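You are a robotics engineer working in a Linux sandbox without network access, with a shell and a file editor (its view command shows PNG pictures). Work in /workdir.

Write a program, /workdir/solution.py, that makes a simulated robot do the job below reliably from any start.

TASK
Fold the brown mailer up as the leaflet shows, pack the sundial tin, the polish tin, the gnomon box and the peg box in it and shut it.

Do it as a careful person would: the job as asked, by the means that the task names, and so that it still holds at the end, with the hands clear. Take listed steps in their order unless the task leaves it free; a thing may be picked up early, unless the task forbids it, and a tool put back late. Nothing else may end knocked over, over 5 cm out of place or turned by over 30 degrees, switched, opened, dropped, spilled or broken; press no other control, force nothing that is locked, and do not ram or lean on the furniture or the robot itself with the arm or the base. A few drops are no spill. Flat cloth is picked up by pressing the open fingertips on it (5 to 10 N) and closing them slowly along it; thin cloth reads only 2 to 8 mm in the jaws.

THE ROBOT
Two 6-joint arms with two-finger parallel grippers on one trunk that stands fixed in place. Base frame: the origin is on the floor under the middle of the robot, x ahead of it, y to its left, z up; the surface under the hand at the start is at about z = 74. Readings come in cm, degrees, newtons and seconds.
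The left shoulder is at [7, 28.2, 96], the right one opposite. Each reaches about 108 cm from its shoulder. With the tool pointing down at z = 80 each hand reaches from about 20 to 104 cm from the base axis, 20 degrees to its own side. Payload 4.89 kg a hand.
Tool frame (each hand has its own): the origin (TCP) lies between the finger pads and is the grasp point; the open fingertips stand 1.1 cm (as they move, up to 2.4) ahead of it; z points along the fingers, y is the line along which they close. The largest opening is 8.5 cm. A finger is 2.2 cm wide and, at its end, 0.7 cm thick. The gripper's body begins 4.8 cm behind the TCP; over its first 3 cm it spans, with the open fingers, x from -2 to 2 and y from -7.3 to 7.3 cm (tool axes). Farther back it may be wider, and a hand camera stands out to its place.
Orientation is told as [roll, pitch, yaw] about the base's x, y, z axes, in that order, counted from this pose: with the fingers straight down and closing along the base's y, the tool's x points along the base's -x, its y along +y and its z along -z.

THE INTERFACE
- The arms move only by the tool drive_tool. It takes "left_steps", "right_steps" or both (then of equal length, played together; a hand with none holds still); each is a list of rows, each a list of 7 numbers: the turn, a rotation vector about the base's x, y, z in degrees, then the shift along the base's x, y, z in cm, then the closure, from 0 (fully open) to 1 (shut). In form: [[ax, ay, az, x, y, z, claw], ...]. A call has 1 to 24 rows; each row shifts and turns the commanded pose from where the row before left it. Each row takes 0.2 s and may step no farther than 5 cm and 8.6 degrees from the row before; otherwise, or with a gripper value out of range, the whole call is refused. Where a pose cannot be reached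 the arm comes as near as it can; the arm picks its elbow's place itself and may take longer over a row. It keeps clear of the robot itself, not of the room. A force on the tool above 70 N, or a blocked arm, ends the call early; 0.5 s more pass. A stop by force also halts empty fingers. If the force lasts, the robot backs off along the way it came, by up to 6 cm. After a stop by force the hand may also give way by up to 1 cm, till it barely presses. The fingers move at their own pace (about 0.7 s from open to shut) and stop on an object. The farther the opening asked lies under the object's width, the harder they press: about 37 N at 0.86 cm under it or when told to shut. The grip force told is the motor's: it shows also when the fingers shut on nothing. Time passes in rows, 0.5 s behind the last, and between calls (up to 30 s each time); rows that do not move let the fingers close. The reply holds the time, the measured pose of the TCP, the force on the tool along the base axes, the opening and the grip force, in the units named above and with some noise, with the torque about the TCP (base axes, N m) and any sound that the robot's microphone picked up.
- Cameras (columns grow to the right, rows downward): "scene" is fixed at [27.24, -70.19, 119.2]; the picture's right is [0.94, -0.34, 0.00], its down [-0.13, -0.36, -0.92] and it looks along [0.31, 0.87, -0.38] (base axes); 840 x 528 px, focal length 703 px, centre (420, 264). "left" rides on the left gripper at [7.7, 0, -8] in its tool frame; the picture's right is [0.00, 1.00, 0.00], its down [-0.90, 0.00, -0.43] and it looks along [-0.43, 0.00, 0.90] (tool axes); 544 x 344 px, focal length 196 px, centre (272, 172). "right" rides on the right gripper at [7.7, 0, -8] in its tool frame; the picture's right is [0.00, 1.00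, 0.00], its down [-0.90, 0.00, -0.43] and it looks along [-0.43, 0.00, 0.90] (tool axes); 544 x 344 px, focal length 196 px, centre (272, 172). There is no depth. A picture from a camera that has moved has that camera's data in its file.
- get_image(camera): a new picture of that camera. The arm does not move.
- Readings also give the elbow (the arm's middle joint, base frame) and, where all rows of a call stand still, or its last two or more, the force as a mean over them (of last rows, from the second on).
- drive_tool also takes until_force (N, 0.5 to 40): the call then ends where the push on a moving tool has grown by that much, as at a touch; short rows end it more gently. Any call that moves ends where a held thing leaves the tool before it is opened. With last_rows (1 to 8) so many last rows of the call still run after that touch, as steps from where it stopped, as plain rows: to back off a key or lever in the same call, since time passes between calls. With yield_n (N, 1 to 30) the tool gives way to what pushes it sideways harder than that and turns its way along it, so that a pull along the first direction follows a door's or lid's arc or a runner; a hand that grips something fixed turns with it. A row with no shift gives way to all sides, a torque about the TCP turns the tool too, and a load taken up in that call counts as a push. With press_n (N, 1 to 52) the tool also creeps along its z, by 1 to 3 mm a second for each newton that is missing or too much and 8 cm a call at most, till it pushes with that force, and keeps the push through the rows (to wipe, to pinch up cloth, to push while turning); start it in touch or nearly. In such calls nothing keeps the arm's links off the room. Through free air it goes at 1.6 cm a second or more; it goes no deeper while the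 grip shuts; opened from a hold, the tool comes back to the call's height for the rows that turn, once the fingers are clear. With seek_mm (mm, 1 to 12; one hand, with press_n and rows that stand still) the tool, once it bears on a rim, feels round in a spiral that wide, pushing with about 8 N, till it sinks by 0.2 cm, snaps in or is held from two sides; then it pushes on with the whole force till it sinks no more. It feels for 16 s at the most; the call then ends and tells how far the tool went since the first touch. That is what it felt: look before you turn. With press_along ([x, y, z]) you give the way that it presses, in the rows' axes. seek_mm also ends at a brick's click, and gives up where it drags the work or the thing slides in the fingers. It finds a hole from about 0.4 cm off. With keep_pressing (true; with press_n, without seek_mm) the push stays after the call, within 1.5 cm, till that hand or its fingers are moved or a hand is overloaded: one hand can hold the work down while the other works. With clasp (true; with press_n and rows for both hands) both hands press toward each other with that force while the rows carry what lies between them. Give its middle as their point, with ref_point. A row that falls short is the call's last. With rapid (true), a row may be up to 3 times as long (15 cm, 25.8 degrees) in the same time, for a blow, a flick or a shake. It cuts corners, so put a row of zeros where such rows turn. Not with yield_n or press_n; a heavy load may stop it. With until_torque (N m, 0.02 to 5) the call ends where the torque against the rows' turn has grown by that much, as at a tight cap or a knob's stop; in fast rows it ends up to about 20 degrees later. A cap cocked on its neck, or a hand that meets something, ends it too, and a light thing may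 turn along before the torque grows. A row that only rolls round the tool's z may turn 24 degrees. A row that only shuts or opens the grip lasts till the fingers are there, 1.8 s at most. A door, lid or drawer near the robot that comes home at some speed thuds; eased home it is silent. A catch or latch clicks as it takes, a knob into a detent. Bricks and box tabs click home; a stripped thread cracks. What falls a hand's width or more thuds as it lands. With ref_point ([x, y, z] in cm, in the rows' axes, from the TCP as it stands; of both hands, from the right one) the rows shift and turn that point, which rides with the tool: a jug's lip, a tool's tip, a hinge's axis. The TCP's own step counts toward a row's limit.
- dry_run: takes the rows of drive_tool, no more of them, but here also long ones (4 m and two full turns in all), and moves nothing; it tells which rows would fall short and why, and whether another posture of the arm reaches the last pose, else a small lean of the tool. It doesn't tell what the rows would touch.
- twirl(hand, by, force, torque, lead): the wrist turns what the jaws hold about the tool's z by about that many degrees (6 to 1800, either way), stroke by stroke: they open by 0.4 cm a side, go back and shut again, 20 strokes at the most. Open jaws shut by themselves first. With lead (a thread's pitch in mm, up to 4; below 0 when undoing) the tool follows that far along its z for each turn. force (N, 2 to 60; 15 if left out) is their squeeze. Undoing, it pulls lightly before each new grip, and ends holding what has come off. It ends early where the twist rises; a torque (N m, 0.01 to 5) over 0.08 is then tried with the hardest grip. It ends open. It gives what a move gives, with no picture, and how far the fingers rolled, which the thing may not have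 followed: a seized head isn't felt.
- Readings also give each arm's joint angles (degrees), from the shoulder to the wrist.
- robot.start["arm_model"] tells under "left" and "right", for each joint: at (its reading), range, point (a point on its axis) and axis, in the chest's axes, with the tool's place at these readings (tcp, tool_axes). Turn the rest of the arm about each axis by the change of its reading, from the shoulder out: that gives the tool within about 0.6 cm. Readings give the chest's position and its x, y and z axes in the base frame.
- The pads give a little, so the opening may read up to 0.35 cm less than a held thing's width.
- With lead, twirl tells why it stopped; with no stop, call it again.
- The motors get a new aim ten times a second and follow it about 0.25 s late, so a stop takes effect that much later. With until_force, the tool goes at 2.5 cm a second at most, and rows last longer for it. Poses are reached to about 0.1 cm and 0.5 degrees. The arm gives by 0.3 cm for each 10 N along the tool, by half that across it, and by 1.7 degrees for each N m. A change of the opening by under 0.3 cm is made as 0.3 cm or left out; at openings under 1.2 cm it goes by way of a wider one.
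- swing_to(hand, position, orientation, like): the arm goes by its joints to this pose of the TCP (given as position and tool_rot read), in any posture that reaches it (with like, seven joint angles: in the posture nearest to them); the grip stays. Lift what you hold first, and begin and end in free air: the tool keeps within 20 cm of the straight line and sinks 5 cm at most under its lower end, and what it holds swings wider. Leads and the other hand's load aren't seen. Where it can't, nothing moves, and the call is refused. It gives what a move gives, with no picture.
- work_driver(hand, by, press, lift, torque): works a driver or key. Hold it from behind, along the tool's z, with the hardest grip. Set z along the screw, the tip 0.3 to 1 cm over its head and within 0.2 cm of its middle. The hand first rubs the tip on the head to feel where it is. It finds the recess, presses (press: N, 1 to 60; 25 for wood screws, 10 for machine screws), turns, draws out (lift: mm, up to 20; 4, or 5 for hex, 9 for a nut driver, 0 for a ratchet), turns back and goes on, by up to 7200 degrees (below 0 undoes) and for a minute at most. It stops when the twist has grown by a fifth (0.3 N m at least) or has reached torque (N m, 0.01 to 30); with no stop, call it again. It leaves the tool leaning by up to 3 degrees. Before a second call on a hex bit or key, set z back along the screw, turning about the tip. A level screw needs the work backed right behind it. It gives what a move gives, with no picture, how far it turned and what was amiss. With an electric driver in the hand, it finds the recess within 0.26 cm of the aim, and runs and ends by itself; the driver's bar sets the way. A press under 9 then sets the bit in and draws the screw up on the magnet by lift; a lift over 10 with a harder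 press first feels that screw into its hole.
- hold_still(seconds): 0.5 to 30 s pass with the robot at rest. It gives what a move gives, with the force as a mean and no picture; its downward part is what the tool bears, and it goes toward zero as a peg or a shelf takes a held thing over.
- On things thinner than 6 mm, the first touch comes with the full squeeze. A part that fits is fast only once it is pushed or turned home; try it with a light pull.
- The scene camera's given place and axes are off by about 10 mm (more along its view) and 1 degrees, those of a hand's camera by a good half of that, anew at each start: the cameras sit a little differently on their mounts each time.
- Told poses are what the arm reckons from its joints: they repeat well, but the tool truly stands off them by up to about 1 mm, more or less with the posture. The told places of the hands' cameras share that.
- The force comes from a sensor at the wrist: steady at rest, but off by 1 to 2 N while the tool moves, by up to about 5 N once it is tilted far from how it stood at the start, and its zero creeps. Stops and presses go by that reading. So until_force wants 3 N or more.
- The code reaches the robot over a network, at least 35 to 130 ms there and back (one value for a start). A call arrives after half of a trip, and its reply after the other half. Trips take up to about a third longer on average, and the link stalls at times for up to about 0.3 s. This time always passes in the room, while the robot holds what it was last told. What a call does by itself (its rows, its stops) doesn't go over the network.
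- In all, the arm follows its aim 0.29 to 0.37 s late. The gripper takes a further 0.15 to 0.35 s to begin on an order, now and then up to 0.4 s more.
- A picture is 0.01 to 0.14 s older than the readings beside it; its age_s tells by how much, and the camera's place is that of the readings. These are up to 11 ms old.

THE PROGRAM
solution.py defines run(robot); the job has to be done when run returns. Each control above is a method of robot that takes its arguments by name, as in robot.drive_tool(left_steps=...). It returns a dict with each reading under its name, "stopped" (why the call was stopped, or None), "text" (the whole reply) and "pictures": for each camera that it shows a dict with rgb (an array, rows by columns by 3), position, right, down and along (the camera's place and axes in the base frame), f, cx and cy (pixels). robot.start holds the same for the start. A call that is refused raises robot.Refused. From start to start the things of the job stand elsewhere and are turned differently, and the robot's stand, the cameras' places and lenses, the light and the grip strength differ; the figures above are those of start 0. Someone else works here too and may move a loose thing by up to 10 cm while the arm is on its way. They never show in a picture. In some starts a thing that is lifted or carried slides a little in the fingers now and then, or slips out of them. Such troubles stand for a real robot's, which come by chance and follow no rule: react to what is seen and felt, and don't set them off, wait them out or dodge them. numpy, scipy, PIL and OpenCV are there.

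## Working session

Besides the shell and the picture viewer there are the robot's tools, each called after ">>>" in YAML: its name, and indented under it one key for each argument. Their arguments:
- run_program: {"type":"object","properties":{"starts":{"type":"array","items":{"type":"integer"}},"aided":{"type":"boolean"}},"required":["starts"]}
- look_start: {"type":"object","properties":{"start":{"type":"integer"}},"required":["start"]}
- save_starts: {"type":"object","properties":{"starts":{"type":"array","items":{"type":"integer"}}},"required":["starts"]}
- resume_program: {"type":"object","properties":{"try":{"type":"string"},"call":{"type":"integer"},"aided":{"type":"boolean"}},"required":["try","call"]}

Start 0 reads:
time_s: 0.0
left_position: [68.85, 33.2, 106.83]
left_tool_rot: [-0.1, 0.0, 0.0]
left_force: [0.0, 0.0, 0.0]
left_moment: [0.0, 0.0, 0.0]
left_finger_gap: 8.53
left_grip_force: 0.1
left_joint angles: [-4.2, 18.1, 0.0, 79.8, 97.9, 89.9, -4.2]
left_elbow: [19.2, 42.31, 136.4]
right_position: [53.99, -15.14, 103.39]
right_tool_rot: [0.0, 0.0, 0.0]
right_force: [0.0, 0.0, 0.0]
right_moment: [0.0, 0.0, 0.0]
right_finger_gap: 8.53
right_grip_force: 0.0
right_joint angles: [15.1, 7.5, 0.0, 98.1, 105.7, 90.0, 15.1]
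right_elbow: [11.21, -39.88, 138.12]
chest position: [-0.01, -0.0, 96.02]
chest axes: [[1.0, 0.0, 0.0], [0.0, 1.0, 0.0], [0.0, 0.0, 1.0]]
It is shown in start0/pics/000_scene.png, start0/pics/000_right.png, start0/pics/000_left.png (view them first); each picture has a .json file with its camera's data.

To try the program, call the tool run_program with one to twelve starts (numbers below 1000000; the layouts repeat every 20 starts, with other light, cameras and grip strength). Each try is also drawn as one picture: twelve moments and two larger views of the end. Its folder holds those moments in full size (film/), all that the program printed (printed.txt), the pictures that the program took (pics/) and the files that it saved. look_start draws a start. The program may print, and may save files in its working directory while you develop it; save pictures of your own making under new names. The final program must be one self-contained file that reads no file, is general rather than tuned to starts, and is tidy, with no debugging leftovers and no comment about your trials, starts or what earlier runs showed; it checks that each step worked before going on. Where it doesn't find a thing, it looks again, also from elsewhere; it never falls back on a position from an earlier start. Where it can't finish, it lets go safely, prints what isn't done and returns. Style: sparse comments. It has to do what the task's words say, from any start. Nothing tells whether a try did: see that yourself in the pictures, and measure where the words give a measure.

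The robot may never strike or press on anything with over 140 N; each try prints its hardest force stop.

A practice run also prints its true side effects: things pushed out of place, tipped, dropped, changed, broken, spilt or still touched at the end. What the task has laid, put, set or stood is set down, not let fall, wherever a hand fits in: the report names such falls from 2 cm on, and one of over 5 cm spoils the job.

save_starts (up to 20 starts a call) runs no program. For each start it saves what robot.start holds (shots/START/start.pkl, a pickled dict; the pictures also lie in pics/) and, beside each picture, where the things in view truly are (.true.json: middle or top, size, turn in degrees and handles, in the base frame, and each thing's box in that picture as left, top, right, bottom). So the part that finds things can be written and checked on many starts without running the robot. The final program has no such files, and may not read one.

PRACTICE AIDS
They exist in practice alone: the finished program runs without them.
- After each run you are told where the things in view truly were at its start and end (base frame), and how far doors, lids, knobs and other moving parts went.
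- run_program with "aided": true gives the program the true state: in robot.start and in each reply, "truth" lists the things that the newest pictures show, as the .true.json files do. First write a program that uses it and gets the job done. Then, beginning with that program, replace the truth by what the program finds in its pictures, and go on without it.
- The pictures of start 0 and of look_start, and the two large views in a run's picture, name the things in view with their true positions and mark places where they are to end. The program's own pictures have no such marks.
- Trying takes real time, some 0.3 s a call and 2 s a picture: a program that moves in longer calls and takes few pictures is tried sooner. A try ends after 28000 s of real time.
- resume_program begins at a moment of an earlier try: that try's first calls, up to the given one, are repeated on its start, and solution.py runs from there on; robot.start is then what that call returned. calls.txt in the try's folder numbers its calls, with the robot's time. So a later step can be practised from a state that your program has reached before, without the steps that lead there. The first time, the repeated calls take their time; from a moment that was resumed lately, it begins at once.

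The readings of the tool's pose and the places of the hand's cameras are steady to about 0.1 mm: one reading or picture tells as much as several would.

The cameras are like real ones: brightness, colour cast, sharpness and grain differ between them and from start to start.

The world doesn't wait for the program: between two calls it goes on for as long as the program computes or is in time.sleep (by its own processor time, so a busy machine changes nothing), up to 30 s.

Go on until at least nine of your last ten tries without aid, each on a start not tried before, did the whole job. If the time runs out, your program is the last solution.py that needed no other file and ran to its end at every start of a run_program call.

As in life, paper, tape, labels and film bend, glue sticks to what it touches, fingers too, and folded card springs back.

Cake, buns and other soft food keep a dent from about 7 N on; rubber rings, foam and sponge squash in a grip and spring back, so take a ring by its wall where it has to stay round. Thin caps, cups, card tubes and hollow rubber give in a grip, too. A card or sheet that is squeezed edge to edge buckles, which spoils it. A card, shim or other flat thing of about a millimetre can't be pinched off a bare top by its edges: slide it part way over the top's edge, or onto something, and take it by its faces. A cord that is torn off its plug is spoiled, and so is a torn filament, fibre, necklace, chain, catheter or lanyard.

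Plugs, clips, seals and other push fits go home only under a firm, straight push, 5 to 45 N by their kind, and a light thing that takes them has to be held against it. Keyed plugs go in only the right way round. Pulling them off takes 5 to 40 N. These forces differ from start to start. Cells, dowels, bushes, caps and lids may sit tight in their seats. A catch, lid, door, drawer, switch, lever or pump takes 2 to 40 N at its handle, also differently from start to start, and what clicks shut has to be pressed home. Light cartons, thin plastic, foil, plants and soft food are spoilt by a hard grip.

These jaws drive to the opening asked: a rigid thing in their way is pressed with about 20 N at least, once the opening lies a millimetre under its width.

```bash
cd /workdir; ls -laR . | head -50; cat start0/pics/*.json; nproc; free -g
```

```text
.:
total 16
drwxr-xr-x  4 agent agent 4096 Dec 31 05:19 .
drwxr-xr-x 22 root  root  4096 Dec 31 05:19 ..
drwxr-xr-x  2 agent agent 4096 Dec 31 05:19 pics
drwxr-xr-x  3 agent agent 4096 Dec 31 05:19 start0

./pics:
total 8
drwxr-xr-x 2 agent agent 4096 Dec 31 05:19 .
drwxr-xr-x 4 agent agent 4096 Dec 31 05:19 ..

./start0:
total 12
drwxr-xr-x 3 agent agent 4096 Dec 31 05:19 .
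drwxr-xr-x 4 agent agent 4096 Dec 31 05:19 ..
drwxr-xr-x 2 agent agent 4096 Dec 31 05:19 pics

./start0/pics:
total 1128
drwxr-xr-x 2 agent agent   4096 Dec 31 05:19 .
drwxr-xr-x 3 agent agent   4096 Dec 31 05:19 ..
-rw-r--r-- 1 agent agent    190 Jan  1  1970 000_left.json
-rw-r--r-- 1 agent agent 214961 Jan  1  1970 000_left.png
-rw-r--r-- 1 agent agent    190 Jan  1  1970 000_right.json
-rw-r--r-- 1 agent agent 264553 Jan  1  1970 000_right.png
-rw-r--r-- 1 agent agent    195 Jan  1  1970 000_scene.json
-rw-r--r-- 1 agent agent 648609 Jan  1  1970 000_scene.png
{"position": [61.17, 33.21, 114.93], "right": [-0.0007, 1.0, -0.0009], "down": [0.9028, 0.001, 0.43], "along": [0.43, -0.0005, -0.9028], "f": 195.7, "cx": 272.0, "cy": 172.0, "age_s": 0.081}{"position": [46.29, -15.22, 111.38], "right": [-0.0011, 1.0, 0.0008], "down": [0.9029, 0.0006, 0.43], "along": [0.43, 0.0012, -0.9029], "f": 195.7, "cx": 272.0, "cy": 172.0, "age_s": 0.075}{"position": [27.24, -70.19, 119.2], "right": [0.9422, -0.335, 0.0], "down": [-0.1288, -0.3622, -0.9232], "along": [0.3093, 0.8698, -0.3844], "f": 703.0, "cx": 420.0, "cy": 264.0, "age_s": 0.082}2
               total        used        free      shared  buff/cache   available
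Mem:               3           0           3           0           0           3
Swap:              0           0           0
```

View /workdir/start0/pics/000_scene.png

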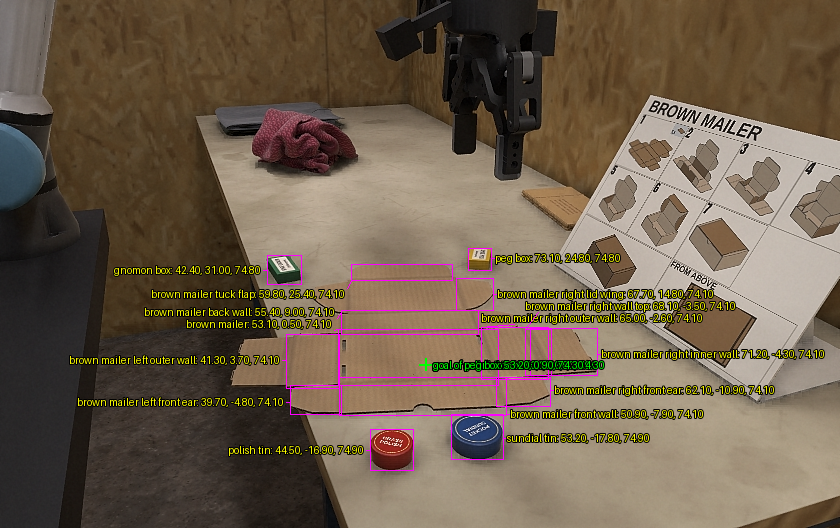

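View /workdir/start0/pics/000_right.png

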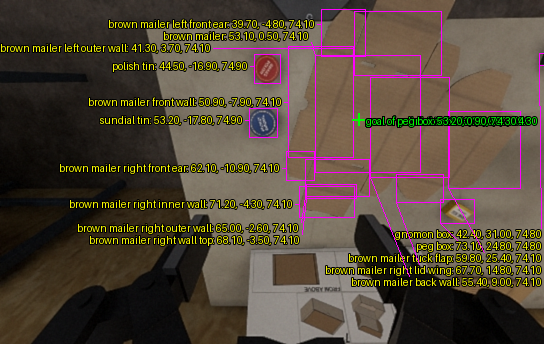

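View /workdir/start0/pics/000_left.png

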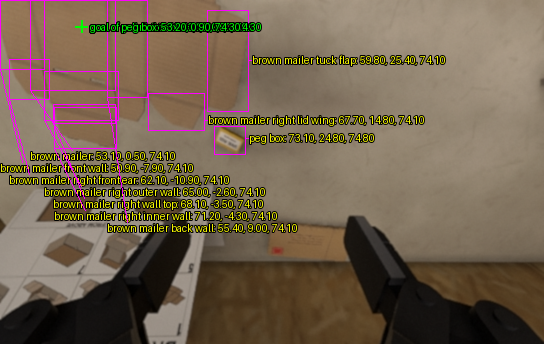

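>>> save_starts:
  starts: [0,1,2,3,4,5,6,7,8,9,10,11,12,13,14,15,16,17,18,19]

```text
shots/0: start.pkl, pics/000_scene.true.json, pics/000_right.true.json, pics/000_left.true.json
shots/1: start.pkl, pics/000_scene.true.json, pics/000_right.true.json, pics/000_left.true.json
shots/2: start.pkl, pics/000_scene.true.json, pics/000_right.true.json, pics/000_left.true.json
shots/3: start.pkl, pics/000_scene.true.json, pics/000_right.true.json, pics/000_left.true.json
shots/4: start.pkl, pics/000_scene.true.json, pics/000_right.true.json, pics/000_left.true.json
shots/5: start.pkl, pics/000_scene.true.json, pics/000_right.true.json, pics/000_left.true.json
shots/6: start.pkl, pics/000_scene.true.json, pics/000_right.true.json, pics/000_left.true.json
shots/7: start.pkl, pics/000_scene.true.json, pics/000_right.true.json, pics/000_left.true.json
shots/8: start.pkl, pics/000_scene.true.json, pics/000_right.true.json, pics/000_left.true.json
shots/9: start.pkl, pics/000_scene.true.json, pics/000_right.true.json, pics/000_left.true.json
shots/10: start.pkl, pics/000_scene.true.json, pics/000_right.true.json, pics/000_left.true.json
shots/11: start.pkl, pics/000_scene.true.json, pics/000_right.true.json, pics/000_left.true.json
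shots/12: start.pkl, pics/000_scene.true.json, pics/000_right.true.json, pics/000_left.true.json
shots/13: start.pkl, pics/000_scene.true.json, pics/000_right.true.json, pics/000_left.true.json
shots/14: start.pkl, pics/000_scene.true.json, pics/000_right.true.json, pics/000_left.true.json
shots/15: start.pkl, pics/000_scene.true.json, pics/000_right.true.json, pics/000_left.true.json
shots/16: start.pkl, pics/000_scene.true.json, pics/000_right.true.json, pics/000_left.true.json
shots/17: start.pkl, pics/000_scene.true.json, pics/000_right.true.json, pics/000_left.true.json
shots/18: start.pkl, pics/000_scene.true.json, pics/000_right.true.json, pics/000_left.true.json
shots/19: start.pkl, pics/000_scene.true.json, pics/000_right.true.json, pics/000_left.true.json
```

```bash
cd /workdir; ls -la shots/0 shots/0/pics; cat shots/0/pics/000_scene.true.json; echo; cat shots/0/pics/000_right.true.json; python3 -c "
import pickle
d=pickle.load(open('shots/0/start.pkl','rb'))
for k,v in d.items():
    if k!='pictures': print(k,v)
print({k:{a:(b.shape if hasattr(b,'shape') and b.ndim>1 else b) for a,b in v.items()} for k,v in d['pictures'].items()})
"; python3 -V; pip list 2>/dev/null
```

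```text
shots/0:
total 2416
drwxr-xr-x  3 agent agent    4096 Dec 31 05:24 .
drwxr-xr-x 22 agent agent    4096 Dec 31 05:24 ..
drwxr-xr-x  2 agent agent    4096 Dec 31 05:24 pics
-rw-r--r--  1 agent agent 2457961 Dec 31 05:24 start.pkl

shots/0/pics:
total 1104
drwxr-xr-x 2 agent agent   4096 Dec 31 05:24 .
drwxr-xr-x 3 agent agent   4096 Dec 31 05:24 ..
-rw-r--r-- 1 agent agent    190 Jan  1  1970 000_left.json
-rw-r--r-- 1 agent agent 198636 Jan  1  1970 000_left.png
-rw-r--r-- 1 agent agent   3056 Jan  1  1970 000_left.true.json
-rw-r--r-- 1 agent agent    190 Jan  1  1970 000_right.json
-rw-r--r-- 1 agent agent 246750 Jan  1  1970 000_right.png
-rw-r--r-- 1 agent agent   3213 Jan  1  1970 000_right.true.json
-rw-r--r-- 1 agent agent    195 Jan  1  1970 000_scene.json
-rw-r--r-- 1 agent agent 644720 Jan  1  1970 000_scene.png
-rw-r--r-- 1 agent agent   3225 Jan  1  1970 000_scene.true.json
{"time_s": 0.0, "things": [{"name": "brown mailer", "centre": [53.1, 0.5, 74.1], "size": [18.6, 11.8, 0.3], "yaw": -15.0, "tilt": 0, "foot_top_z": [74.0, 74.3], "box": [338, 329, 498, 385]}, {"name": "sundial tin", "centre": [53.2, -17.8, 74.9], "size": [5.2, 5.2, 1.8], "yaw": -164.0, "tilt": 0, "foot_top_z": [74.0, 75.8], "box": [451, 414, 503, 459]}, {"name": "brown mailer inside", "top": [53.2, 0.9, 74.3], "size": [14.2, 9.1], "yaw": -15.0}, {"name": "polish tin", "centre": [44.5, -16.9, 74.9], "size": [4.2, 4.2, 1.8], "yaw": -37.0, "tilt": 0, "foot_top_z": [74.0, 75.8], "box": [370, 429, 413, 470]}, {"name": "gnomon box", "centre": [42.4, 31.0, 74.8], "size": [6.8, 3.6, 1.7], "yaw": 95.0, "tilt": 0, "foot_top_z": [74.0, 75.7], "box": [267, 255, 301, 284]}, {"name": "peg box", "centre": [73.1, 24.8, 74.8], "size": [5.2, 3.4, 1.7], "yaw": -119.0, "tilt": 0, "foot_top_z": [74.0, 75.7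], "box": [468, 248, 491, 270]}, {"name": "brown mailer front wall", "centre": [50.9, -7.9, 74.1], "moves": "turns", "axis": [-0.97, 0.26, 0.0], "pivot": [51.6, -5.2, 74.1], "now": 0.0, "shut_open": [90.0, 0.0], "box": [339, 377, 506, 415]}, {"name": "brown mailer right front ear", "centre": [62.1, -10.9, 74.1], "handles": [[64.2, -11.0, 74.1]], "moves": "turns", "axis": [-0.26, -0.97, 0.0], "pivot": [59.5, -10.4, 74.1], "now": -0.0, "shut_open": [90.0, 0.0], "box": [496, 377, 550, 406]}, {"name": "brown mailer right outer wall", "centre": [65.0, -2.6, 74.1], "moves": "turns", "axis": [-0.26, -0.97, 0.0], "pivot": [62.2, -1.9, 74.1], "now": -0.0, "shut_open": [90.0, 0.0], "box": [481, 327, 548, 379]}, {"name": "brown mailer left front ear", "centre": [39.7, -4.8, 74.1], "handles": [[37.8, -3.9, 74.1]], "moves": "turns", "axis": [0.26, 0.97, 0.0], "pivot": [42.2, -5.7, 74.1], "now": -0.0, "shut_open": [90.0, 0.0], "box": [290, 385, 341, 414]}, {"name": "brown mailer right wall top", "centre": [68.1, -3.5, 74.1], "moves": "turns", "axis": [-0.26, -0.97, 0.0], "pivot": [67.8, -3.4, 74.1], "now": 0.0, "shut_open": [90.0, 0.0], "box": [525, 329, 551, 375]}, {"name": "brown mailer tuck flap", "centre": [59.8, 25.4, 74.1], "handles": [[60.3, 27.1, 74.1]], "moves": "turns", "axis": [0.97, -0.26, 0.0], "pivot": [59.2, 22.9, 74.1], "now": -0.0, "shut_open": [90.0, 0.0], "box": [351, 264, 452, 280]}, {"name": "brown mailer right inner wall", "centre": [71.2, -4.3, 74.1], "handles": [[73.2, -4.9, 74.1]], "moves": "turns", "axis": [-0.26, -0.97, 0.0], "pivot": [68.4, -3.6, 74.1], "now": 0.0, "shut_open": [90.0, 0.0], "box": [530, 328, 597, 375]}, {"name": "brown mailer left outer wall", "centre": [41.3, 3.7, 74.1], "moves": "turns", "axis": [0.26, 0.97, 0.0], "pivot": [44.1, 3.0, 74.1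], "now": -0.0, "shut_open": [90.0, 0.0], "box": [286, 334, 339, 388]}, {"name": "brown mailer right lid wing", "centre": [67.7, 14.8, 74.1], "handles": [[69.9, 15.5, 74.1]], "moves": "turns", "axis": [-0.26, -0.97, 0.0], "pivot": [65.6, 15.1, 74.1], "now": 0.0, "shut_open": [90.0, 0.0], "box": [456, 278, 493, 310]}, {"name": "brown mailer back wall", "centre": [55.4, 9.0, 74.1], "moves": "turns", "axis": [0.97, -0.26, 0.0], "pivot": [54.7, 6.2, 74.1], "now": -0.0, "shut_open": [90.0, 0.0], "box": [341, 310, 478, 334]}]}
{"time_s": 0.0, "things": [{"name": "brown mailer", "centre": [53.1, 0.5, 74.1], "size": [18.6, 11.8, 0.3], "yaw": -15.0, "tilt": 0, "foot_top_z": [74.0, 74.3], "box": [315, 55, 420, 172]}, {"name": "sundial tin", "centre": [53.2, -17.8, 74.9], "size": [5.2, 5.2, 1.8], "yaw": -164.0, "tilt": 0, "foot_top_z": [74.0, 75.8], "box": [249, 108, 277, 137]}, {"name": "brown mailer inside", "top": [53.2, 0.9, 74.3], "size": [14.2, 9.1], "yaw": -15.0}, {"name": "polish tin", "centre": [44.5, -16.9, 74.9], "size": [4.2, 4.2, 1.8], "yaw": -37.0, "tilt": 0, "foot_top_z": [74.0, 75.8], "box": [254, 54, 280, 83]}, {"name": "gnomon box", "centre": [42.4, 31.0, 74.8], "size": [6.8, 3.6, 1.7], "yaw": 95.0, "tilt": 0, "foot_top_z": [74.0, 75.7], "box": [539, 53, 544, 65]}, {"name": "peg box", "centre": [73.1, 24.8, 74.8], "size": [5.2, 3.4, 1.7], "yaw": -119.0, "tilt": 0, "foot_top_z": [74.0, 75.7], "box": [440, 199, 474, 223]}, {"name": "brown mailer front wall", "centre": [50.9, -7.9, 74.1], "moves": "turns", "axis": [-0.97, 0.26, 0.0], "pivot": [51.6, -5.2, 74.1], "now": 0.0, "shut_open": [90.0, 0.0], "box": [288, 46, 353, 157]}, {"name": "brown mailer right front ear", "centre": [62.1, -10.9, 74.1], "handles": [[64.2, -11.0, 74.1]], "moves": "turns", "axis": [-0.26, -0.97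, 0.0], "pivot": [59.5, -10.4, 74.1], "now": -0.0, "shut_open": [90.0, 0.0], "box": [286, 151, 314, 180]}, {"name": "brown mailer right outer wall", "centre": [65.0, -2.6, 74.1], "moves": "turns", "axis": [-0.26, -0.97, 0.0], "pivot": [62.2, -1.9, 74.1], "now": -0.0, "shut_open": [90.0, 0.0], "box": [305, 159, 369, 196]}, {"name": "brown mailer left front ear", "centre": [39.7, -4.8, 74.1], "handles": [[37.8, -3.9, 74.1]], "moves": "turns", "axis": [0.26, 0.97, 0.0], "pivot": [42.2, -5.7, 74.1], "now": -0.0, "shut_open": [90.0, 0.0], "box": [321, 9, 365, 56]}, {"name": "brown mailer right wall top", "centre": [68.1, -3.5, 74.1], "moves": "turns", "axis": [-0.26, -0.97, 0.0], "pivot": [67.8, -3.4, 74.1], "now": 0.0, "shut_open": [90.0, 0.0], "box": [306, 184, 356, 198]}, {"name": "brown mailer tuck flap", "centre": [59.8, 25.4, 74.1], "handles": [[60.3, 27.1, 74.1]], "moves": "turns", "axis": [0.97, -0.26, 0.0], "pivot": [59.2, 22.9, 74.1], "now": -0.0, "shut_open": [90.0, 0.0], "box": [448, 111, 520, 188]}, {"name": "brown mailer right inner wall", "centre": [71.2, -4.3, 74.1], "handles": [[73.2, -4.9, 74.1]], "moves": "turns", "axis": [-0.26, -0.97, 0.0], "pivot": [68.4, -3.6, 74.1], "now": 0.0, "shut_open": [90.0, 0.0], "box": [299, 186, 354, 217]}, {"name": "brown mailer left outer wall", "centre": [41.3, 3.7, 74.1], "moves": "turns", "axis": [0.26, 0.97, 0.0], "pivot": [44.1, 3.0, 74.1], "now": -0.0, "shut_open": [90.0, 0.0], "box": [354, 11, 441, 75]}, {"name": "brown mailer right lid wing", "centre": [67.7, 14.8, 74.1], "handles": [[69.9, 15.5, 74.1]], "moves": "turns", "axis": [-0.26, -0.97, 0.0], "pivot": [65.6, 15.1, 74.1], "now": 0.0, "shut_open": [90.0, 0.0], "box": [396, 174, 443, 202]}, {"name": "brown mailer back wall", "centre": [55.4, 9.0, 74.1], "moves":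 "turns", "axis": [0.97, -0.26, 0.0], "pivot": [54.7, 6.2, 74.1], "now": -0.0, "shut_open": [90.0, 0.0], "box": [370, 77, 449, 177]}]}stopped None
text time_s: 0.0
left_position: [68.85, 33.2, 106.83]
left_tool_rot: [-0.1, 0.0, 0.0]
left_force: [0.0, 0.0, 0.0]
left_moment: [0.0, 0.0, 0.0]
left_finger_gap: 8.53
left_grip_force: 0.1
left_joint angles: [-4.2, 18.1, 0.0, 79.8, 97.9, 89.9, -4.2]
left_elbow: [19.2, 42.31, 136.4]
right_position: [53.99, -15.14, 103.39]
right_tool_rot: [0.0, 0.0, 0.0]
right_force: [0.0, 0.0, 0.0]
right_moment: [0.0, 0.0, 0.0]
right_finger_gap: 8.53
right_grip_force: 0.0
right_joint angles: [15.1, 7.5, 0.0, 98.1, 105.7, 90.0, 15.1]
right_elbow: [11.21, -39.88, 138.12]
chest position: [-0.01, -0.0, 96.02]
chest axes: [[1.0, 0.0, 0.0], [0.0, 1.0, 0.0], [0.0, 0.0, 1.0]]
time_s 0.0
left_position [68.85, 33.2, 106.83]
left_tool_rot [-0.1, 0.0, 0.0]
left_force [0.0, 0.0, 0.0]
left_moment [0.0, 0.0, 0.0]
left_finger_gap 8.53
left_grip_force 0.1
left_joint angles [-4.2, 18.1, 0.0, 79.8, 97.9, 89.9, -4.2]
left_elbow [19.2, 42.31, 136.4]
right_position [53.99, -15.14, 103.39]
right_tool_rot [0.0, 0.0, 0.0]
right_force [0.0, 0.0, 0.0]
right_moment [0.0, 0.0, 0.0]
right_finger_gap 8.53
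right_grip_force 0.0
right_joint angles [15.1, 7.5, 0.0, 98.1, 105.7, 90.0, 15.1]
right_elbow [11.21, -39.88, 138.12]
chest position [-0.01, -0.0, 96.02]
chest axes [[1.0, 0.0, 0.0], [0.0, 1.0, 0.0], [0.0, 0.0, 1.0]]
arm_model {'left': {'at': [-4.25, 18.08, 0.0, 79.78, 97.88, 89.92, -4.21], 'range': [[-170.0, 170.0], [-95.0, 112.0], [0.0, 0.0], [2.0, 164.0], [-66.0, 273.0], [-170.0, 170.0], [-175.0, 175.0]], 'point': [[6.0, 42.0, 0.0], [7.02, 28.24, 0.0], [7.02, 28.24, 0.0], [19.21, 42.28, 40.4], [57.93, 45.15, 35.04], [58.87, 32.49, 35.04], [68.85, 33.22, 25.04]], 'axis': [[0.0, 0.0, -1.0], [-0.074, 0.9973, 0.0], [0.0, 0.0, 0.0], [-0.074, 0.9973, 0.0], [0.074, -0.9973, 0.0], [0.9973, 0.074, 0.0004], [-0.0005, 0.0013, 1.0]], 'slides': [False, False, False, False, False, False, False], 'tcp': [68.86, 33.2, 10.84], 'tool_axes': [[-1.0, -0.0007, -0.0005], [-0.0007, 1.0, -0.0013], [0.0005, -0.0013, -1.0]]}, 'right': {'at': [15.12, 7.53, 0.0, 98.1, 105.65, 89.96, 15.07], 'range': [[-170.0, 170.0], [-95.0, 112.0], [0.0, 0.0], [2.0, 164.0], [-66.0, 273.0], [-170.0, 170.0], [-175.0, 175.0]], 'point': [[6.0, -42.0, 0.0], [2.4, -28.68, 0.0], [2.4, -28.68, 0.0], [11.19, -39.87, 42.13], [47.64, -30.03, 31.57], [44.33, -17.77, 31.57], [53.98, -15.15, 21.58]], 'axis': [[0.0, 0.0, 1.0], [-0.2608, 0.9654, 0.0], [0.0, 0.0, 0.0], [-0.2608, 0.9654, 0.0], [0.2608, -0.9654, 0.0], [-0.9654, -0.2608, -0.0004], [0.0002, 0.0007, -1.0]], 'slides': [False, False, False, False, False, False, False], 'tcp': [53.99, -15.14, 7.37], 'tool_axes': [[-1.0, -0.0009, -0.0002], [-0.0009, 1.0, 0.0007], [0.0002, 0.0007, -1.0]]}}
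{'scene': {'position': array([ 27.24, -70.19, 119.2 ]), 'right': array([ 0.9422, -0.335 ,  0.    ]), 'down': array([-0.1288, -0.3622, -0.9232]), 'along': array([ 0.3093,  0.8698, -0.3844]), 'f': 703.0, 'cx': 420.0, 'cy': 264.0, 'age_s': 0.082, 'rgb': (528, 840, 3)}, 'right': {'position': array([ 46.29, -15.22, 111.38]), 'right': array([-1.1e-03,  1.0e+00,  8.0e-04]), 'down': array([9.029e-01, 6.000e-04, 4.300e-01]), 'along': array([ 0.43  ,  0.0012, -0.9029]), 'f': 195.7, 'cx': 272.0, 'cy': 172.0, 'age_s': 0.075, 'rgb': (344, 544, 3)}, 'left': {'position': array([ 61.17,  33.21, 114.93]), 'right': array([-7.e-04,  1.e+00, -9.e-04]), 'down': array([0.9028, 0.001 , 0.43  ]), 'along': array([ 4.300e-01, -5.000e-04, -9.028e-01]), 'f': 195.7, 'cx': 272.0, 'cy': 172.0, 'age_s': 0.081, 'rgb': (344, 544, 3)}}
Python 3.13.15
```

```bash
cd /workdir; python3 -c "
import json,pickle
for s in range(20):
    T={}
    for c in ['scene','right','left']:
        for t in json.load(open(f'shots/{s}/pics/000_{c}.true.json'))['things']: T[t['name']]=t
    d=pickle.load(open(f'shots/{s}/start.pkl','rb'))
    print(s, d['left_position'],d['right_position'],d['chest position'],d['pictures']['scene']['position'],d['pictures']['scene']['f'],d['pictures']['left']['f'])
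    for n,t in T.items():
        if 'size' in t: print('    ',n,t.get('centre',t.get('top')),t['size'],t['yaw'])
    print('    ',[n[13:] for n in T if 'size' not in T[n]])
"
python3 -c "
from PIL import Image
W=Image.new('RGB',(560*4,352*5))
for s in range(20):
    W.paste(Image.open(f'/workdir/shots/{s}/pics/000_scene.png').resize((560,352)),((s%4)*560,(s//4)*352))
W.save('/workdir/m.png')
im=Image.open('/workdir/shots/0/pics/000_scene.png').crop((540,80,840,400)).resize((1200,1280),Image.LANCZOS); im.save('/workdir/leaf.png')
"; python3 -c "import mujoco" ; python3 -c "import cv2,scipy,numpy;print(cv2.__version__,scipy.__version__,numpy.__version__)"; python3 -c "import matplotlib"; which gcc g++
```

```text
0 [68.85, 33.2, 106.83] [53.99, -15.14, 103.39] [-0.01, -0.0, 96.02] [ 27.24 -70.19 119.2 ] 703.0 195.7
     brown mailer [53.1, 0.5, 74.1] [18.6, 11.8, 0.3] -15.0
     sundial tin [53.2, -17.8, 74.9] [5.2, 5.2, 1.8] -164.0
     brown mailer inside [53.2, 0.9, 74.3] [14.2, 9.1] -15.0
     polish tin [44.5, -16.9, 74.9] [4.2, 4.2, 1.8] -37.0
     gnomon box [42.4, 31.0, 74.8] [6.8, 3.6, 1.7] 95.0
     peg box [73.1, 24.8, 74.8] [5.2, 3.4, 1.7] -119.0
     ['front wall', 'right front ear', 'right outer wall', 'left front ear', 'right wall top', 'tuck flap', 'right inner wall', 'left outer wall', 'right lid wing', 'back wall']
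1 [60.43, 23.16, 97.5] [51.6, -22.0, 103.96] [0.0, 0.01, 96.0] [  5.33  64.76 127.44] 725.3 195.7
     brown mailer [53.3, -0.7, 74.1] [18.6, 11.8, 0.3] -92.0
     sundial tin [81.4, -21.2, 74.9] [5.2, 5.2, 1.8] 78.0
     brown mailer inside [53.7, -0.7, 74.3] [14.2, 9.1] -92.0
     polish tin [69.5, -25.4, 74.9] [4.2, 4.2, 1.8] -99.0
     gnomon box [61.1, 28.2, 74.8] [6.8, 3.6, 1.7] -153.0
     peg box [73.1, 32.3, 74.8] [5.2, 3.4, 1.7] -119.0
     ['left inner wall', 'left wall top', 'left back ear', 'left outer wall', 'left lid wing', 'right inner wall', 'right wall top', 'left front ear', 'right outer wall', 'right front ear']
2 [54.63, 12.64, 107.18] [63.0, -39.37, 97.47] [-0.01, -0.0, 96.01] [  6.27 -76.27 113.72] 663.9 195.7
     brown mailer [49.6, -10.6, 74.1] [18.6, 11.8, 0.3] 138.0
     sundial tin [47.3, -37.7, 74.9] [5.2, 5.2, 1.8] -23.0
     brown mailer inside [49.4, -10.9, 74.3] [14.2, 9.1] 138.0
     polish tin [68.7, -30.2, 74.9] [4.2, 4.2, 1.8] 42.0
     gnomon box [67.2, 25.1, 74.8] [6.8, 3.6, 1.7] 120.0
     peg box [43.2, 19.0, 74.8] [5.2, 3.4, 1.7] 115.0
     ['left inner wall', 'left back ear', 'left wall top', 'left lid wing', 'left outer wall', 'right front ear', 'left front ear', 'front wall', 'back wall', 'lid']
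3 [62.89, 17.83, 103.34] [58.77, -45.4, 101.52] [0.01, -0.0, 96.01] [ 39.67  66.48 110.05] 671.8 195.7
     brown mailer [51.7, -8.8, 74.1] [18.6, 11.8, 0.3] -112.0
     sundial tin [52.1, -40.6, 74.9] [5.2, 5.2, 1.8] 166.0
     brown mailer inside [52.1, -8.9, 74.3] [14.2, 9.1] -112.0
     polish tin [61.5, -37.1, 74.9] [4.2, 4.2, 1.8] 29.0
     gnomon box [46.6, 15.5, 74.8] [6.8, 3.6, 1.7] 68.0
     peg box [69.7, 12.5, 74.8] [5.2, 3.4, 1.7] 11.0
     ['left inner wall', 'left wall top', 'left outer wall', 'right lid wing', 'left back ear', 'left front ear', 'right back ear', 'right inner wall', 'right wall top', 'left lid wing']
4 [66.09, 15.48, 103.4] [61.78, -46.61, 99.66] [-0.02, -0.0, 95.99] [  1.56 -72.87 121.42] 725.3 195.7
     brown mailer [56.8, -15.2, 74.1] [18.6, 11.8, 0.3] -118.0
     sundial tin [57.0, -45.0, 74.9] [5.2, 5.2, 1.8] -146.0
     brown mailer inside [57.2, -15.4, 74.3] [14.2, 9.1] -118.0
     polish tin [75.1, -44.2, 74.9] [4.2, 4.2, 1.8] 167.0
     gnomon box [69.1, 25.1, 74.8] [6.8, 3.6, 1.7] 166.0
     peg box [49.3, 11.4, 74.8] [5.2, 3.4, 1.7] -51.0
     ['right lid wing', 'right back ear', 'left inner wall', 'right inner wall', 'right wall top', 'left wall top', 'right outer wall', 'left front ear', 'left outer wall', 'lid']
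5 [61.09, 34.64, 103.85] [53.96, -15.14, 105.68] [0.01, -0.02, 96.02] [ 49.02  78.15 121.54] 652.4 195.7
     brown mailer [55.2, 2.4, 74.1] [18.6, 11.8, 0.3] -80.0
     sundial tin [52.1, -32.3, 74.9] [5.2, 5.2, 1.8] 169.0
     brown mailer inside [55.6, 2.5, 74.3] [14.2, 9.1] -80.0
     polish tin [44.9, -19.9, 74.9] [4.2, 4.2, 1.8] 10.0
     gnomon box [44.0, 29.3, 74.8] [6.8, 3.6, 1.7] 156.0
     peg box [66.3, 30.4, 74.8] [5.2, 3.4, 1.7] -158.0
     ['right wall top', 'right inner wall', 'right outer wall', 'right front ear', 'left inner wall', 'right back ear', 'left wall top', 'left back ear', 'front wall', 'left lid wing']
6 [70.77, 27.67, 99.8] [68.21, -27.84, 97.92] [0.0, -0.0, 95.98] [  7.46  62.63 118.22] 696.8 195.7
     brown mailer [49.8, 5.4, 74.1] [18.6, 11.8, 0.3] -175.0
     sundial tin [55.6, -26.0, 74.9] [5.2, 5.2, 1.8] -170.0
     brown mailer inside [49.9, 5.0, 74.3] [14.2, 9.1] -175.0
     polish tin [57.1, -42.4, 74.9] [4.2, 4.2, 1.8] -43.0
     gnomon box [47.4, 25.0, 74.8] [6.8, 3.6, 1.7] -128.0
     peg box [56.8, 27.6, 74.8] [5.2, 3.4, 1.7] 62.0
     leaflet [89.5, -9.8, 87.3] [42.0, 19.3, 26.5] -97.0
     bundle of envelopes [96.5, 29.0, 74.7] [22.4, 11.4, 1.4] -96.0
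     ['left lid wing', 'tuck flap', 'left front ear', 'left inner wall', 'lid', 'left wall top', 'left outer wall', 'left back ear']
7 [50.2, 25.0, 107.74] [62.53, -18.3, 100.1] [-0.0, -0.01, 96.01] [ 37.33 -77.35 116.71] 673.9 195.7
     brown mailer [64.1, 8.7, 74.1] [18.6, 11.8, 0.3] 146.0
     sundial tin [63.8, -33.1, 74.9] [5.2, 5.2, 1.8] -48.0
     brown mailer inside [63.9, 8.4, 74.3] [14.2, 9.1] 146.0
     polish tin [61.3, -24.4, 74.9] [4.2, 4.2, 1.8] -17.0
     gnomon box [54.7, 32.4, 74.8] [6.8, 3.6, 1.7] 125.0
     peg box [69.2, 30.5, 74.8] [5.2, 3.4, 1.7] 29.0
     ['left lid wing', 'tuck flap', 'left back ear', 'lid', 'back wall', 'right inner wall', 'right wall top', 'right front ear', 'left outer wall', 'left wall top']
8 [52.68, 28.34, 101.85] [62.46, -24.02, 104.14] [-0.0, 0.01, 96.0] [ 34.35 -80.47 114.55] 725.3 195.7
     brown mailer [46.4, 2.8, 74.1] [18.6, 11.8, 0.3] -77.0
     sundial tin [37.6, -20.5, 74.9] [5.2, 5.2, 1.8] -37.0
     brown mailer inside [46.8, 2.9, 74.3] [14.2, 9.1] -77.0
     polish tin [53.1, -27.4, 74.9] [4.2, 4.2, 1.8] -44.0
     gnomon box [49.5, 26.4, 74.8] [6.8, 3.6, 1.7] -35.0
     peg box [41.4, 31.2, 74.8] [5.2, 3.4, 1.7] -85.0
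     ['left back ear', 'left inner wall', 'left lid wing', 'left wall top', 'left outer wall', 'right inner wall', 'right wall top', 'right back ear', 'right outer wall', 'back wall']
9 [66.71, 26.9, 107.31] [71.11, -37.0, 98.95] [-0.02, 0.01, 95.99] [  7.05  72.72 120.42] 725.3 195.7
     brown mailer [43.9, -4.1, 74.1] [18.6, 11.8, 0.3] -57.0
     sundial tin [55.0, -26.5, 74.9] [5.2, 5.2, 1.8] 105.0
     brown mailer inside [44.2, -3.9, 74.3] [14.2, 9.1] -57.0
     polish tin [33.9, -24.0, 74.9] [4.2, 4.2, 1.8] -24.0
     gnomon box [69.6, 26.8, 74.8] [6.8, 3.6, 1.7] -68.0
     peg box [47.1, 28.6, 74.8] [5.2, 3.4, 1.7] -80.0
     leaflet [86.9, -2.7, 87.3] [42.0, 19.3, 26.5] -91.0
     ['right inner wall', 'right wall top', 'tuck flap', 'left lid wing', 'right outer wall', 'right back ear', 'lid', 'right front ear', 'right lid wing']
10 [53.99, 15.23, 100.34] [48.77, -35.38, 107.33] [0.01, 0.01, 95.99] [ 15.57  63.52 104.82] 725.3 195.7
     brown mailer [57.1, -12.6, 74.1] [18.6, 11.8, 0.3] -22.0
     sundial tin [49.0, -34.3, 74.9] [5.2, 5.2, 1.8] -79.0
     brown mailer inside [57.2, -12.3, 74.3] [14.2, 9.1] -22.0
     polish tin [61.8, -34.5, 74.9] [4.2, 4.2, 1.8] 49.0
     gnomon box [40.1, 12.8, 74.8] [6.8, 3.6, 1.7] -81.0
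     peg box [63.0, 24.6, 74.8] [5.2, 3.4, 1.7] -27.0
     ['left lid wing', 'tuck flap', 'lid', 'left back ear', 'back wall', 'left outer wall', 'left wall top', 'right lid wing', 'left inner wall', 'front wall']
11 [57.67, 31.3, 104.26] [53.18, -17.69, 107.51] [0.01, -0.01, 96.0] [ 21.45  81.07 114.83] 630.4 195.7
     brown mailer [40.9, 3.1, 74.1] [18.6, 11.8, 0.3] -67.0
     sundial tin [46.3, -26.8, 74.9] [5.2, 5.2, 1.8] 107.0
     brown mailer inside [41.2, 3.3, 74.3] [14.2, 9.1] -67.0
     polish tin [58.9, -13.8, 74.9] [4.2, 4.2, 1.8] 177.0
     gnomon box [43.5, 38.9, 74.8] [6.8, 3.6, 1.7] -4.0
     peg box [58.9, 27.2, 74.8] [5.2, 3.4, 1.7] 16.0
     ['left lid wing', 'right inner wall', 'right wall top', 'right outer wall', 'left back ear', 'tuck flap', 'right back ear', 'lid', 'right front ear', 'right lid wing']
12 [53.49, 16.73, 105.89] [54.77, -27.38, 104.52] [-0.02, -0.0, 96.01] [ 52.46 -87.7  109.43] 712.1 195.7
     brown mailer [66.8, -7.7, 74.1] [18.6, 11.8, 0.3] 80.0
     sundial tin [63.9, -36.5, 74.9] [5.2, 5.2, 1.8] -78.0
     brown mailer inside [66.4, -7.6, 74.3] [14.2, 9.1] 80.0
     polish tin [79.8, -31.7, 74.9] [4.2, 4.2, 1.8] 149.0
     gnomon box [53.3, 16.5, 74.8] [6.8, 3.6, 1.7] 95.0
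     peg box [65.8, 30.3, 74.8] [5.2, 3.4, 1.7] 179.0
     ['left inner wall', 'left back ear', 'left wall top', 'left outer wall', 'left lid wing', 'right lid wing', 'right back ear', 'left front ear', 'right inner wall', 'right wall top']
13 [56.03, 23.42, 101.11] [68.61, -21.76, 101.93] [0.02, 0.0, 96.01] [ 56.37  88.36 111.6 ] 650.3 195.7
     brown mailer [59.0, -1.6, 74.1] [18.6, 11.8, 0.3] 44.0
     sundial tin [54.8, -31.8, 74.9] [5.2, 5.2, 1.8] 163.0
     brown mailer inside [58.7, -1.3, 74.3] [14.2, 9.1] 44.0
     polish tin [86.0, -17.8, 74.9] [4.2, 4.2, 1.8] 125.0
     gnomon box [70.5, 26.4, 74.8] [6.8, 3.6, 1.7] 74.0
     peg box [50.1, 30.9, 74.8] [5.2, 3.4, 1.7] -12.0
     ['right lid wing', 'right back ear', 'left front ear', 'lid', 'front wall', 'tuck flap', 'back wall', 'right wall top', 'right outer wall', 'right inner wall']
14 [57.46, 18.36, 101.41] [52.14, -30.98, 108.03] [0.02, -0.0, 95.99] [ 44.62 -91.13 118.61] 690.7 195.7
     brown mailer [53.9, -9.5, 74.1] [18.6, 11.8, 0.3] -101.0
     sundial tin [61.6, -39.2, 74.9] [5.2, 5.2, 1.8] -14.0
     brown mailer inside [54.3, -9.6, 74.3] [14.2, 9.1] -101.0
     polish tin [53.1, -37.9, 74.9] [4.2, 4.2, 1.8] -24.0
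     gnomon box [57.3, 21.3, 74.8] [6.8, 3.6, 1.7] -7.0
     peg box [65.9, 28.9, 74.8] [5.2, 3.4, 1.7] 86.0
     ['left inner wall', 'left wall top', 'left outer wall', 'left front ear', 'left back ear', 'right inner wall', 'right wall top', 'right outer wall', 'right back ear', 'right front ear']
15 [53.19, 43.83, 103.46] [55.8, -5.37, 106.39] [-0.01, 0.01, 96.0] [ 12.21  80.44 121.85] 684.1 195.7
     brown mailer [56.8, 8.4, 74.1] [18.6, 11.8, 0.3] -64.0
     sundial tin [48.4, -19.1, 74.9] [5.2, 5.2, 1.8] -97.0
     brown mailer inside [57.1, 8.6, 74.3] [14.2, 9.1] -64.0
     polish tin [45.1, -7.4, 74.9] [4.2, 4.2, 1.8] 54.0
     gnomon box [61.0, 44.5, 74.8] [6.8, 3.6, 1.7] 93.0
     peg box [47.5, 39.7, 74.8] [5.2, 3.4, 1.7] 27.0
     ['right front ear', 'right outer wall', 'right wall top', 'right inner wall', 'front wall', 'left inner wall', 'right back ear', 'left wall top', 'left back ear', 'left lid wing']
16 [68.75, 26.63, 99.22] [66.31, -39.94, 104.91] [0.02, -0.01, 96.0] [  1.15  68.6  109.08] 725.3 195.7
     brown mailer [56.8, -8.8, 74.1] [18.6, 11.8, 0.3] -70.0
     sundial tin [70.5, -31.8, 74.9] [5.2, 5.2, 1.8] 161.0
     brown mailer inside [57.1, -8.6, 74.3] [14.2, 9.1] -70.0
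     polish tin [49.6, -38.1, 74.9] [4.2, 4.2, 1.8] 171.0
     gnomon box [59.2, 31.1, 74.8] [6.8, 3.6, 1.7] -93.0
     peg box [67.7, 18.5, 74.8] [5.2, 3.4, 1.7] 96.0
     ['left lid wing', 'right inner wall', 'left back ear', 'right wall top', 'left inner wall', 'left wall top', 'right outer wall', 'right front ear', 'left outer wall', 'tuck flap']
17 [68.88, 39.03, 106.11] [54.67, -12.55, 101.4] [-0.01, 0.01, 96.03] [ -0.25 -64.15 122.16] 711.6 195.7
     brown mailer [53.3, 12.0, 74.1] [18.6, 11.8, 0.3] 178.0
     sundial tin [49.2, -30.3, 74.9] [5.2, 5.2, 1.8] -132.0
     brown mailer inside [53.3, 11.6, 74.3] [14.2, 9.1] 178.0
     polish tin [39.3, -23.3, 74.9] [4.2, 4.2, 1.8] 60.0
     gnomon box [40.3, 31.9, 74.8] [6.8, 3.6, 1.7] 59.0
     peg box [48.8, 32.6, 74.8] [5.2, 3.4, 1.7] 106.0
     ['tuck flap', 'lid', 'left lid wing', 'right lid wing', 'back wall', 'left back ear', 'right back ear', 'left front ear', 'left outer wall', 'left wall top']
18 [64.88, 27.83, 101.72] [51.79, -21.35, 102.09] [0.02, 0.01, 96.02] [ 17.05  70.09 116.61] 655.5 195.7
     brown mailer [55.9, -6.7, 74.1] [18.6, 11.8, 0.3] -89.0
     sundial tin [54.3, -35.0, 74.9] [5.2, 5.2, 1.8] -158.0
     brown mailer inside [56.3, -6.7, 74.3] [14.2, 9.1] -89.0
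     polish tin [67.1, -25.7, 74.9] [4.2, 4.2, 1.8] 157.0
     gnomon box [55.2, 33.8, 74.8] [6.8, 3.6, 1.7] 89.0
     peg box [59.8, 22.7, 74.8] [5.2, 3.4, 1.7] -44.0
     ['right wall top', 'right outer wall', 'right front ear', 'right inner wall', 'right back ear', 'front wall', 'left inner wall', 'back wall', 'left wall top', 'left back ear']
19 [59.54, 18.03, 98.45] [57.18, -32.46, 97.92] [0.01, -0.0, 95.99] [  1.35  77.71 113.59] 725.3 195.7
     brown mailer [47.2, -4.0, 74.1] [18.6, 11.8, 0.3] -100.0
     sundial tin [57.0, -28.3, 74.9] [5.2, 5.2, 1.8] -152.0
     brown mailer inside [47.6, -4.1, 74.3] [14.2, 9.1] -100.0
     polish tin [38.4, -32.5, 74.9] [4.2, 4.2, 1.8] 137.0
     gnomon box [67.1, 38.2, 74.8] [6.8, 3.6, 1.7] -84.0
     peg box [71.0, 14.3, 74.8] [5.2, 3.4, 1.7] -117.0
     ['left inner wall', 'left wall top', 'left back ear', 'left outer wall', 'right back ear', 'right lid wing', 'right inner wall', 'left lid wing', 'right wall top', 'right outer wall']
4.12.0 1.16.1 2.3.5Traceback (most recent call last):
  File "<string>", line 1, in <module>
    import matplotlib
ModuleNotFoundError: No module named 'matplotlib'
which: no gcc in (/usr/local/sbin:/usr/local/bin:/usr/sbin:/usr/bin:/sbin:/bin)
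which: no g++ in (/usr/local/sbin:/usr/local/bin:/usr/sbin:/usr/bin:/sbin:/bin)
```

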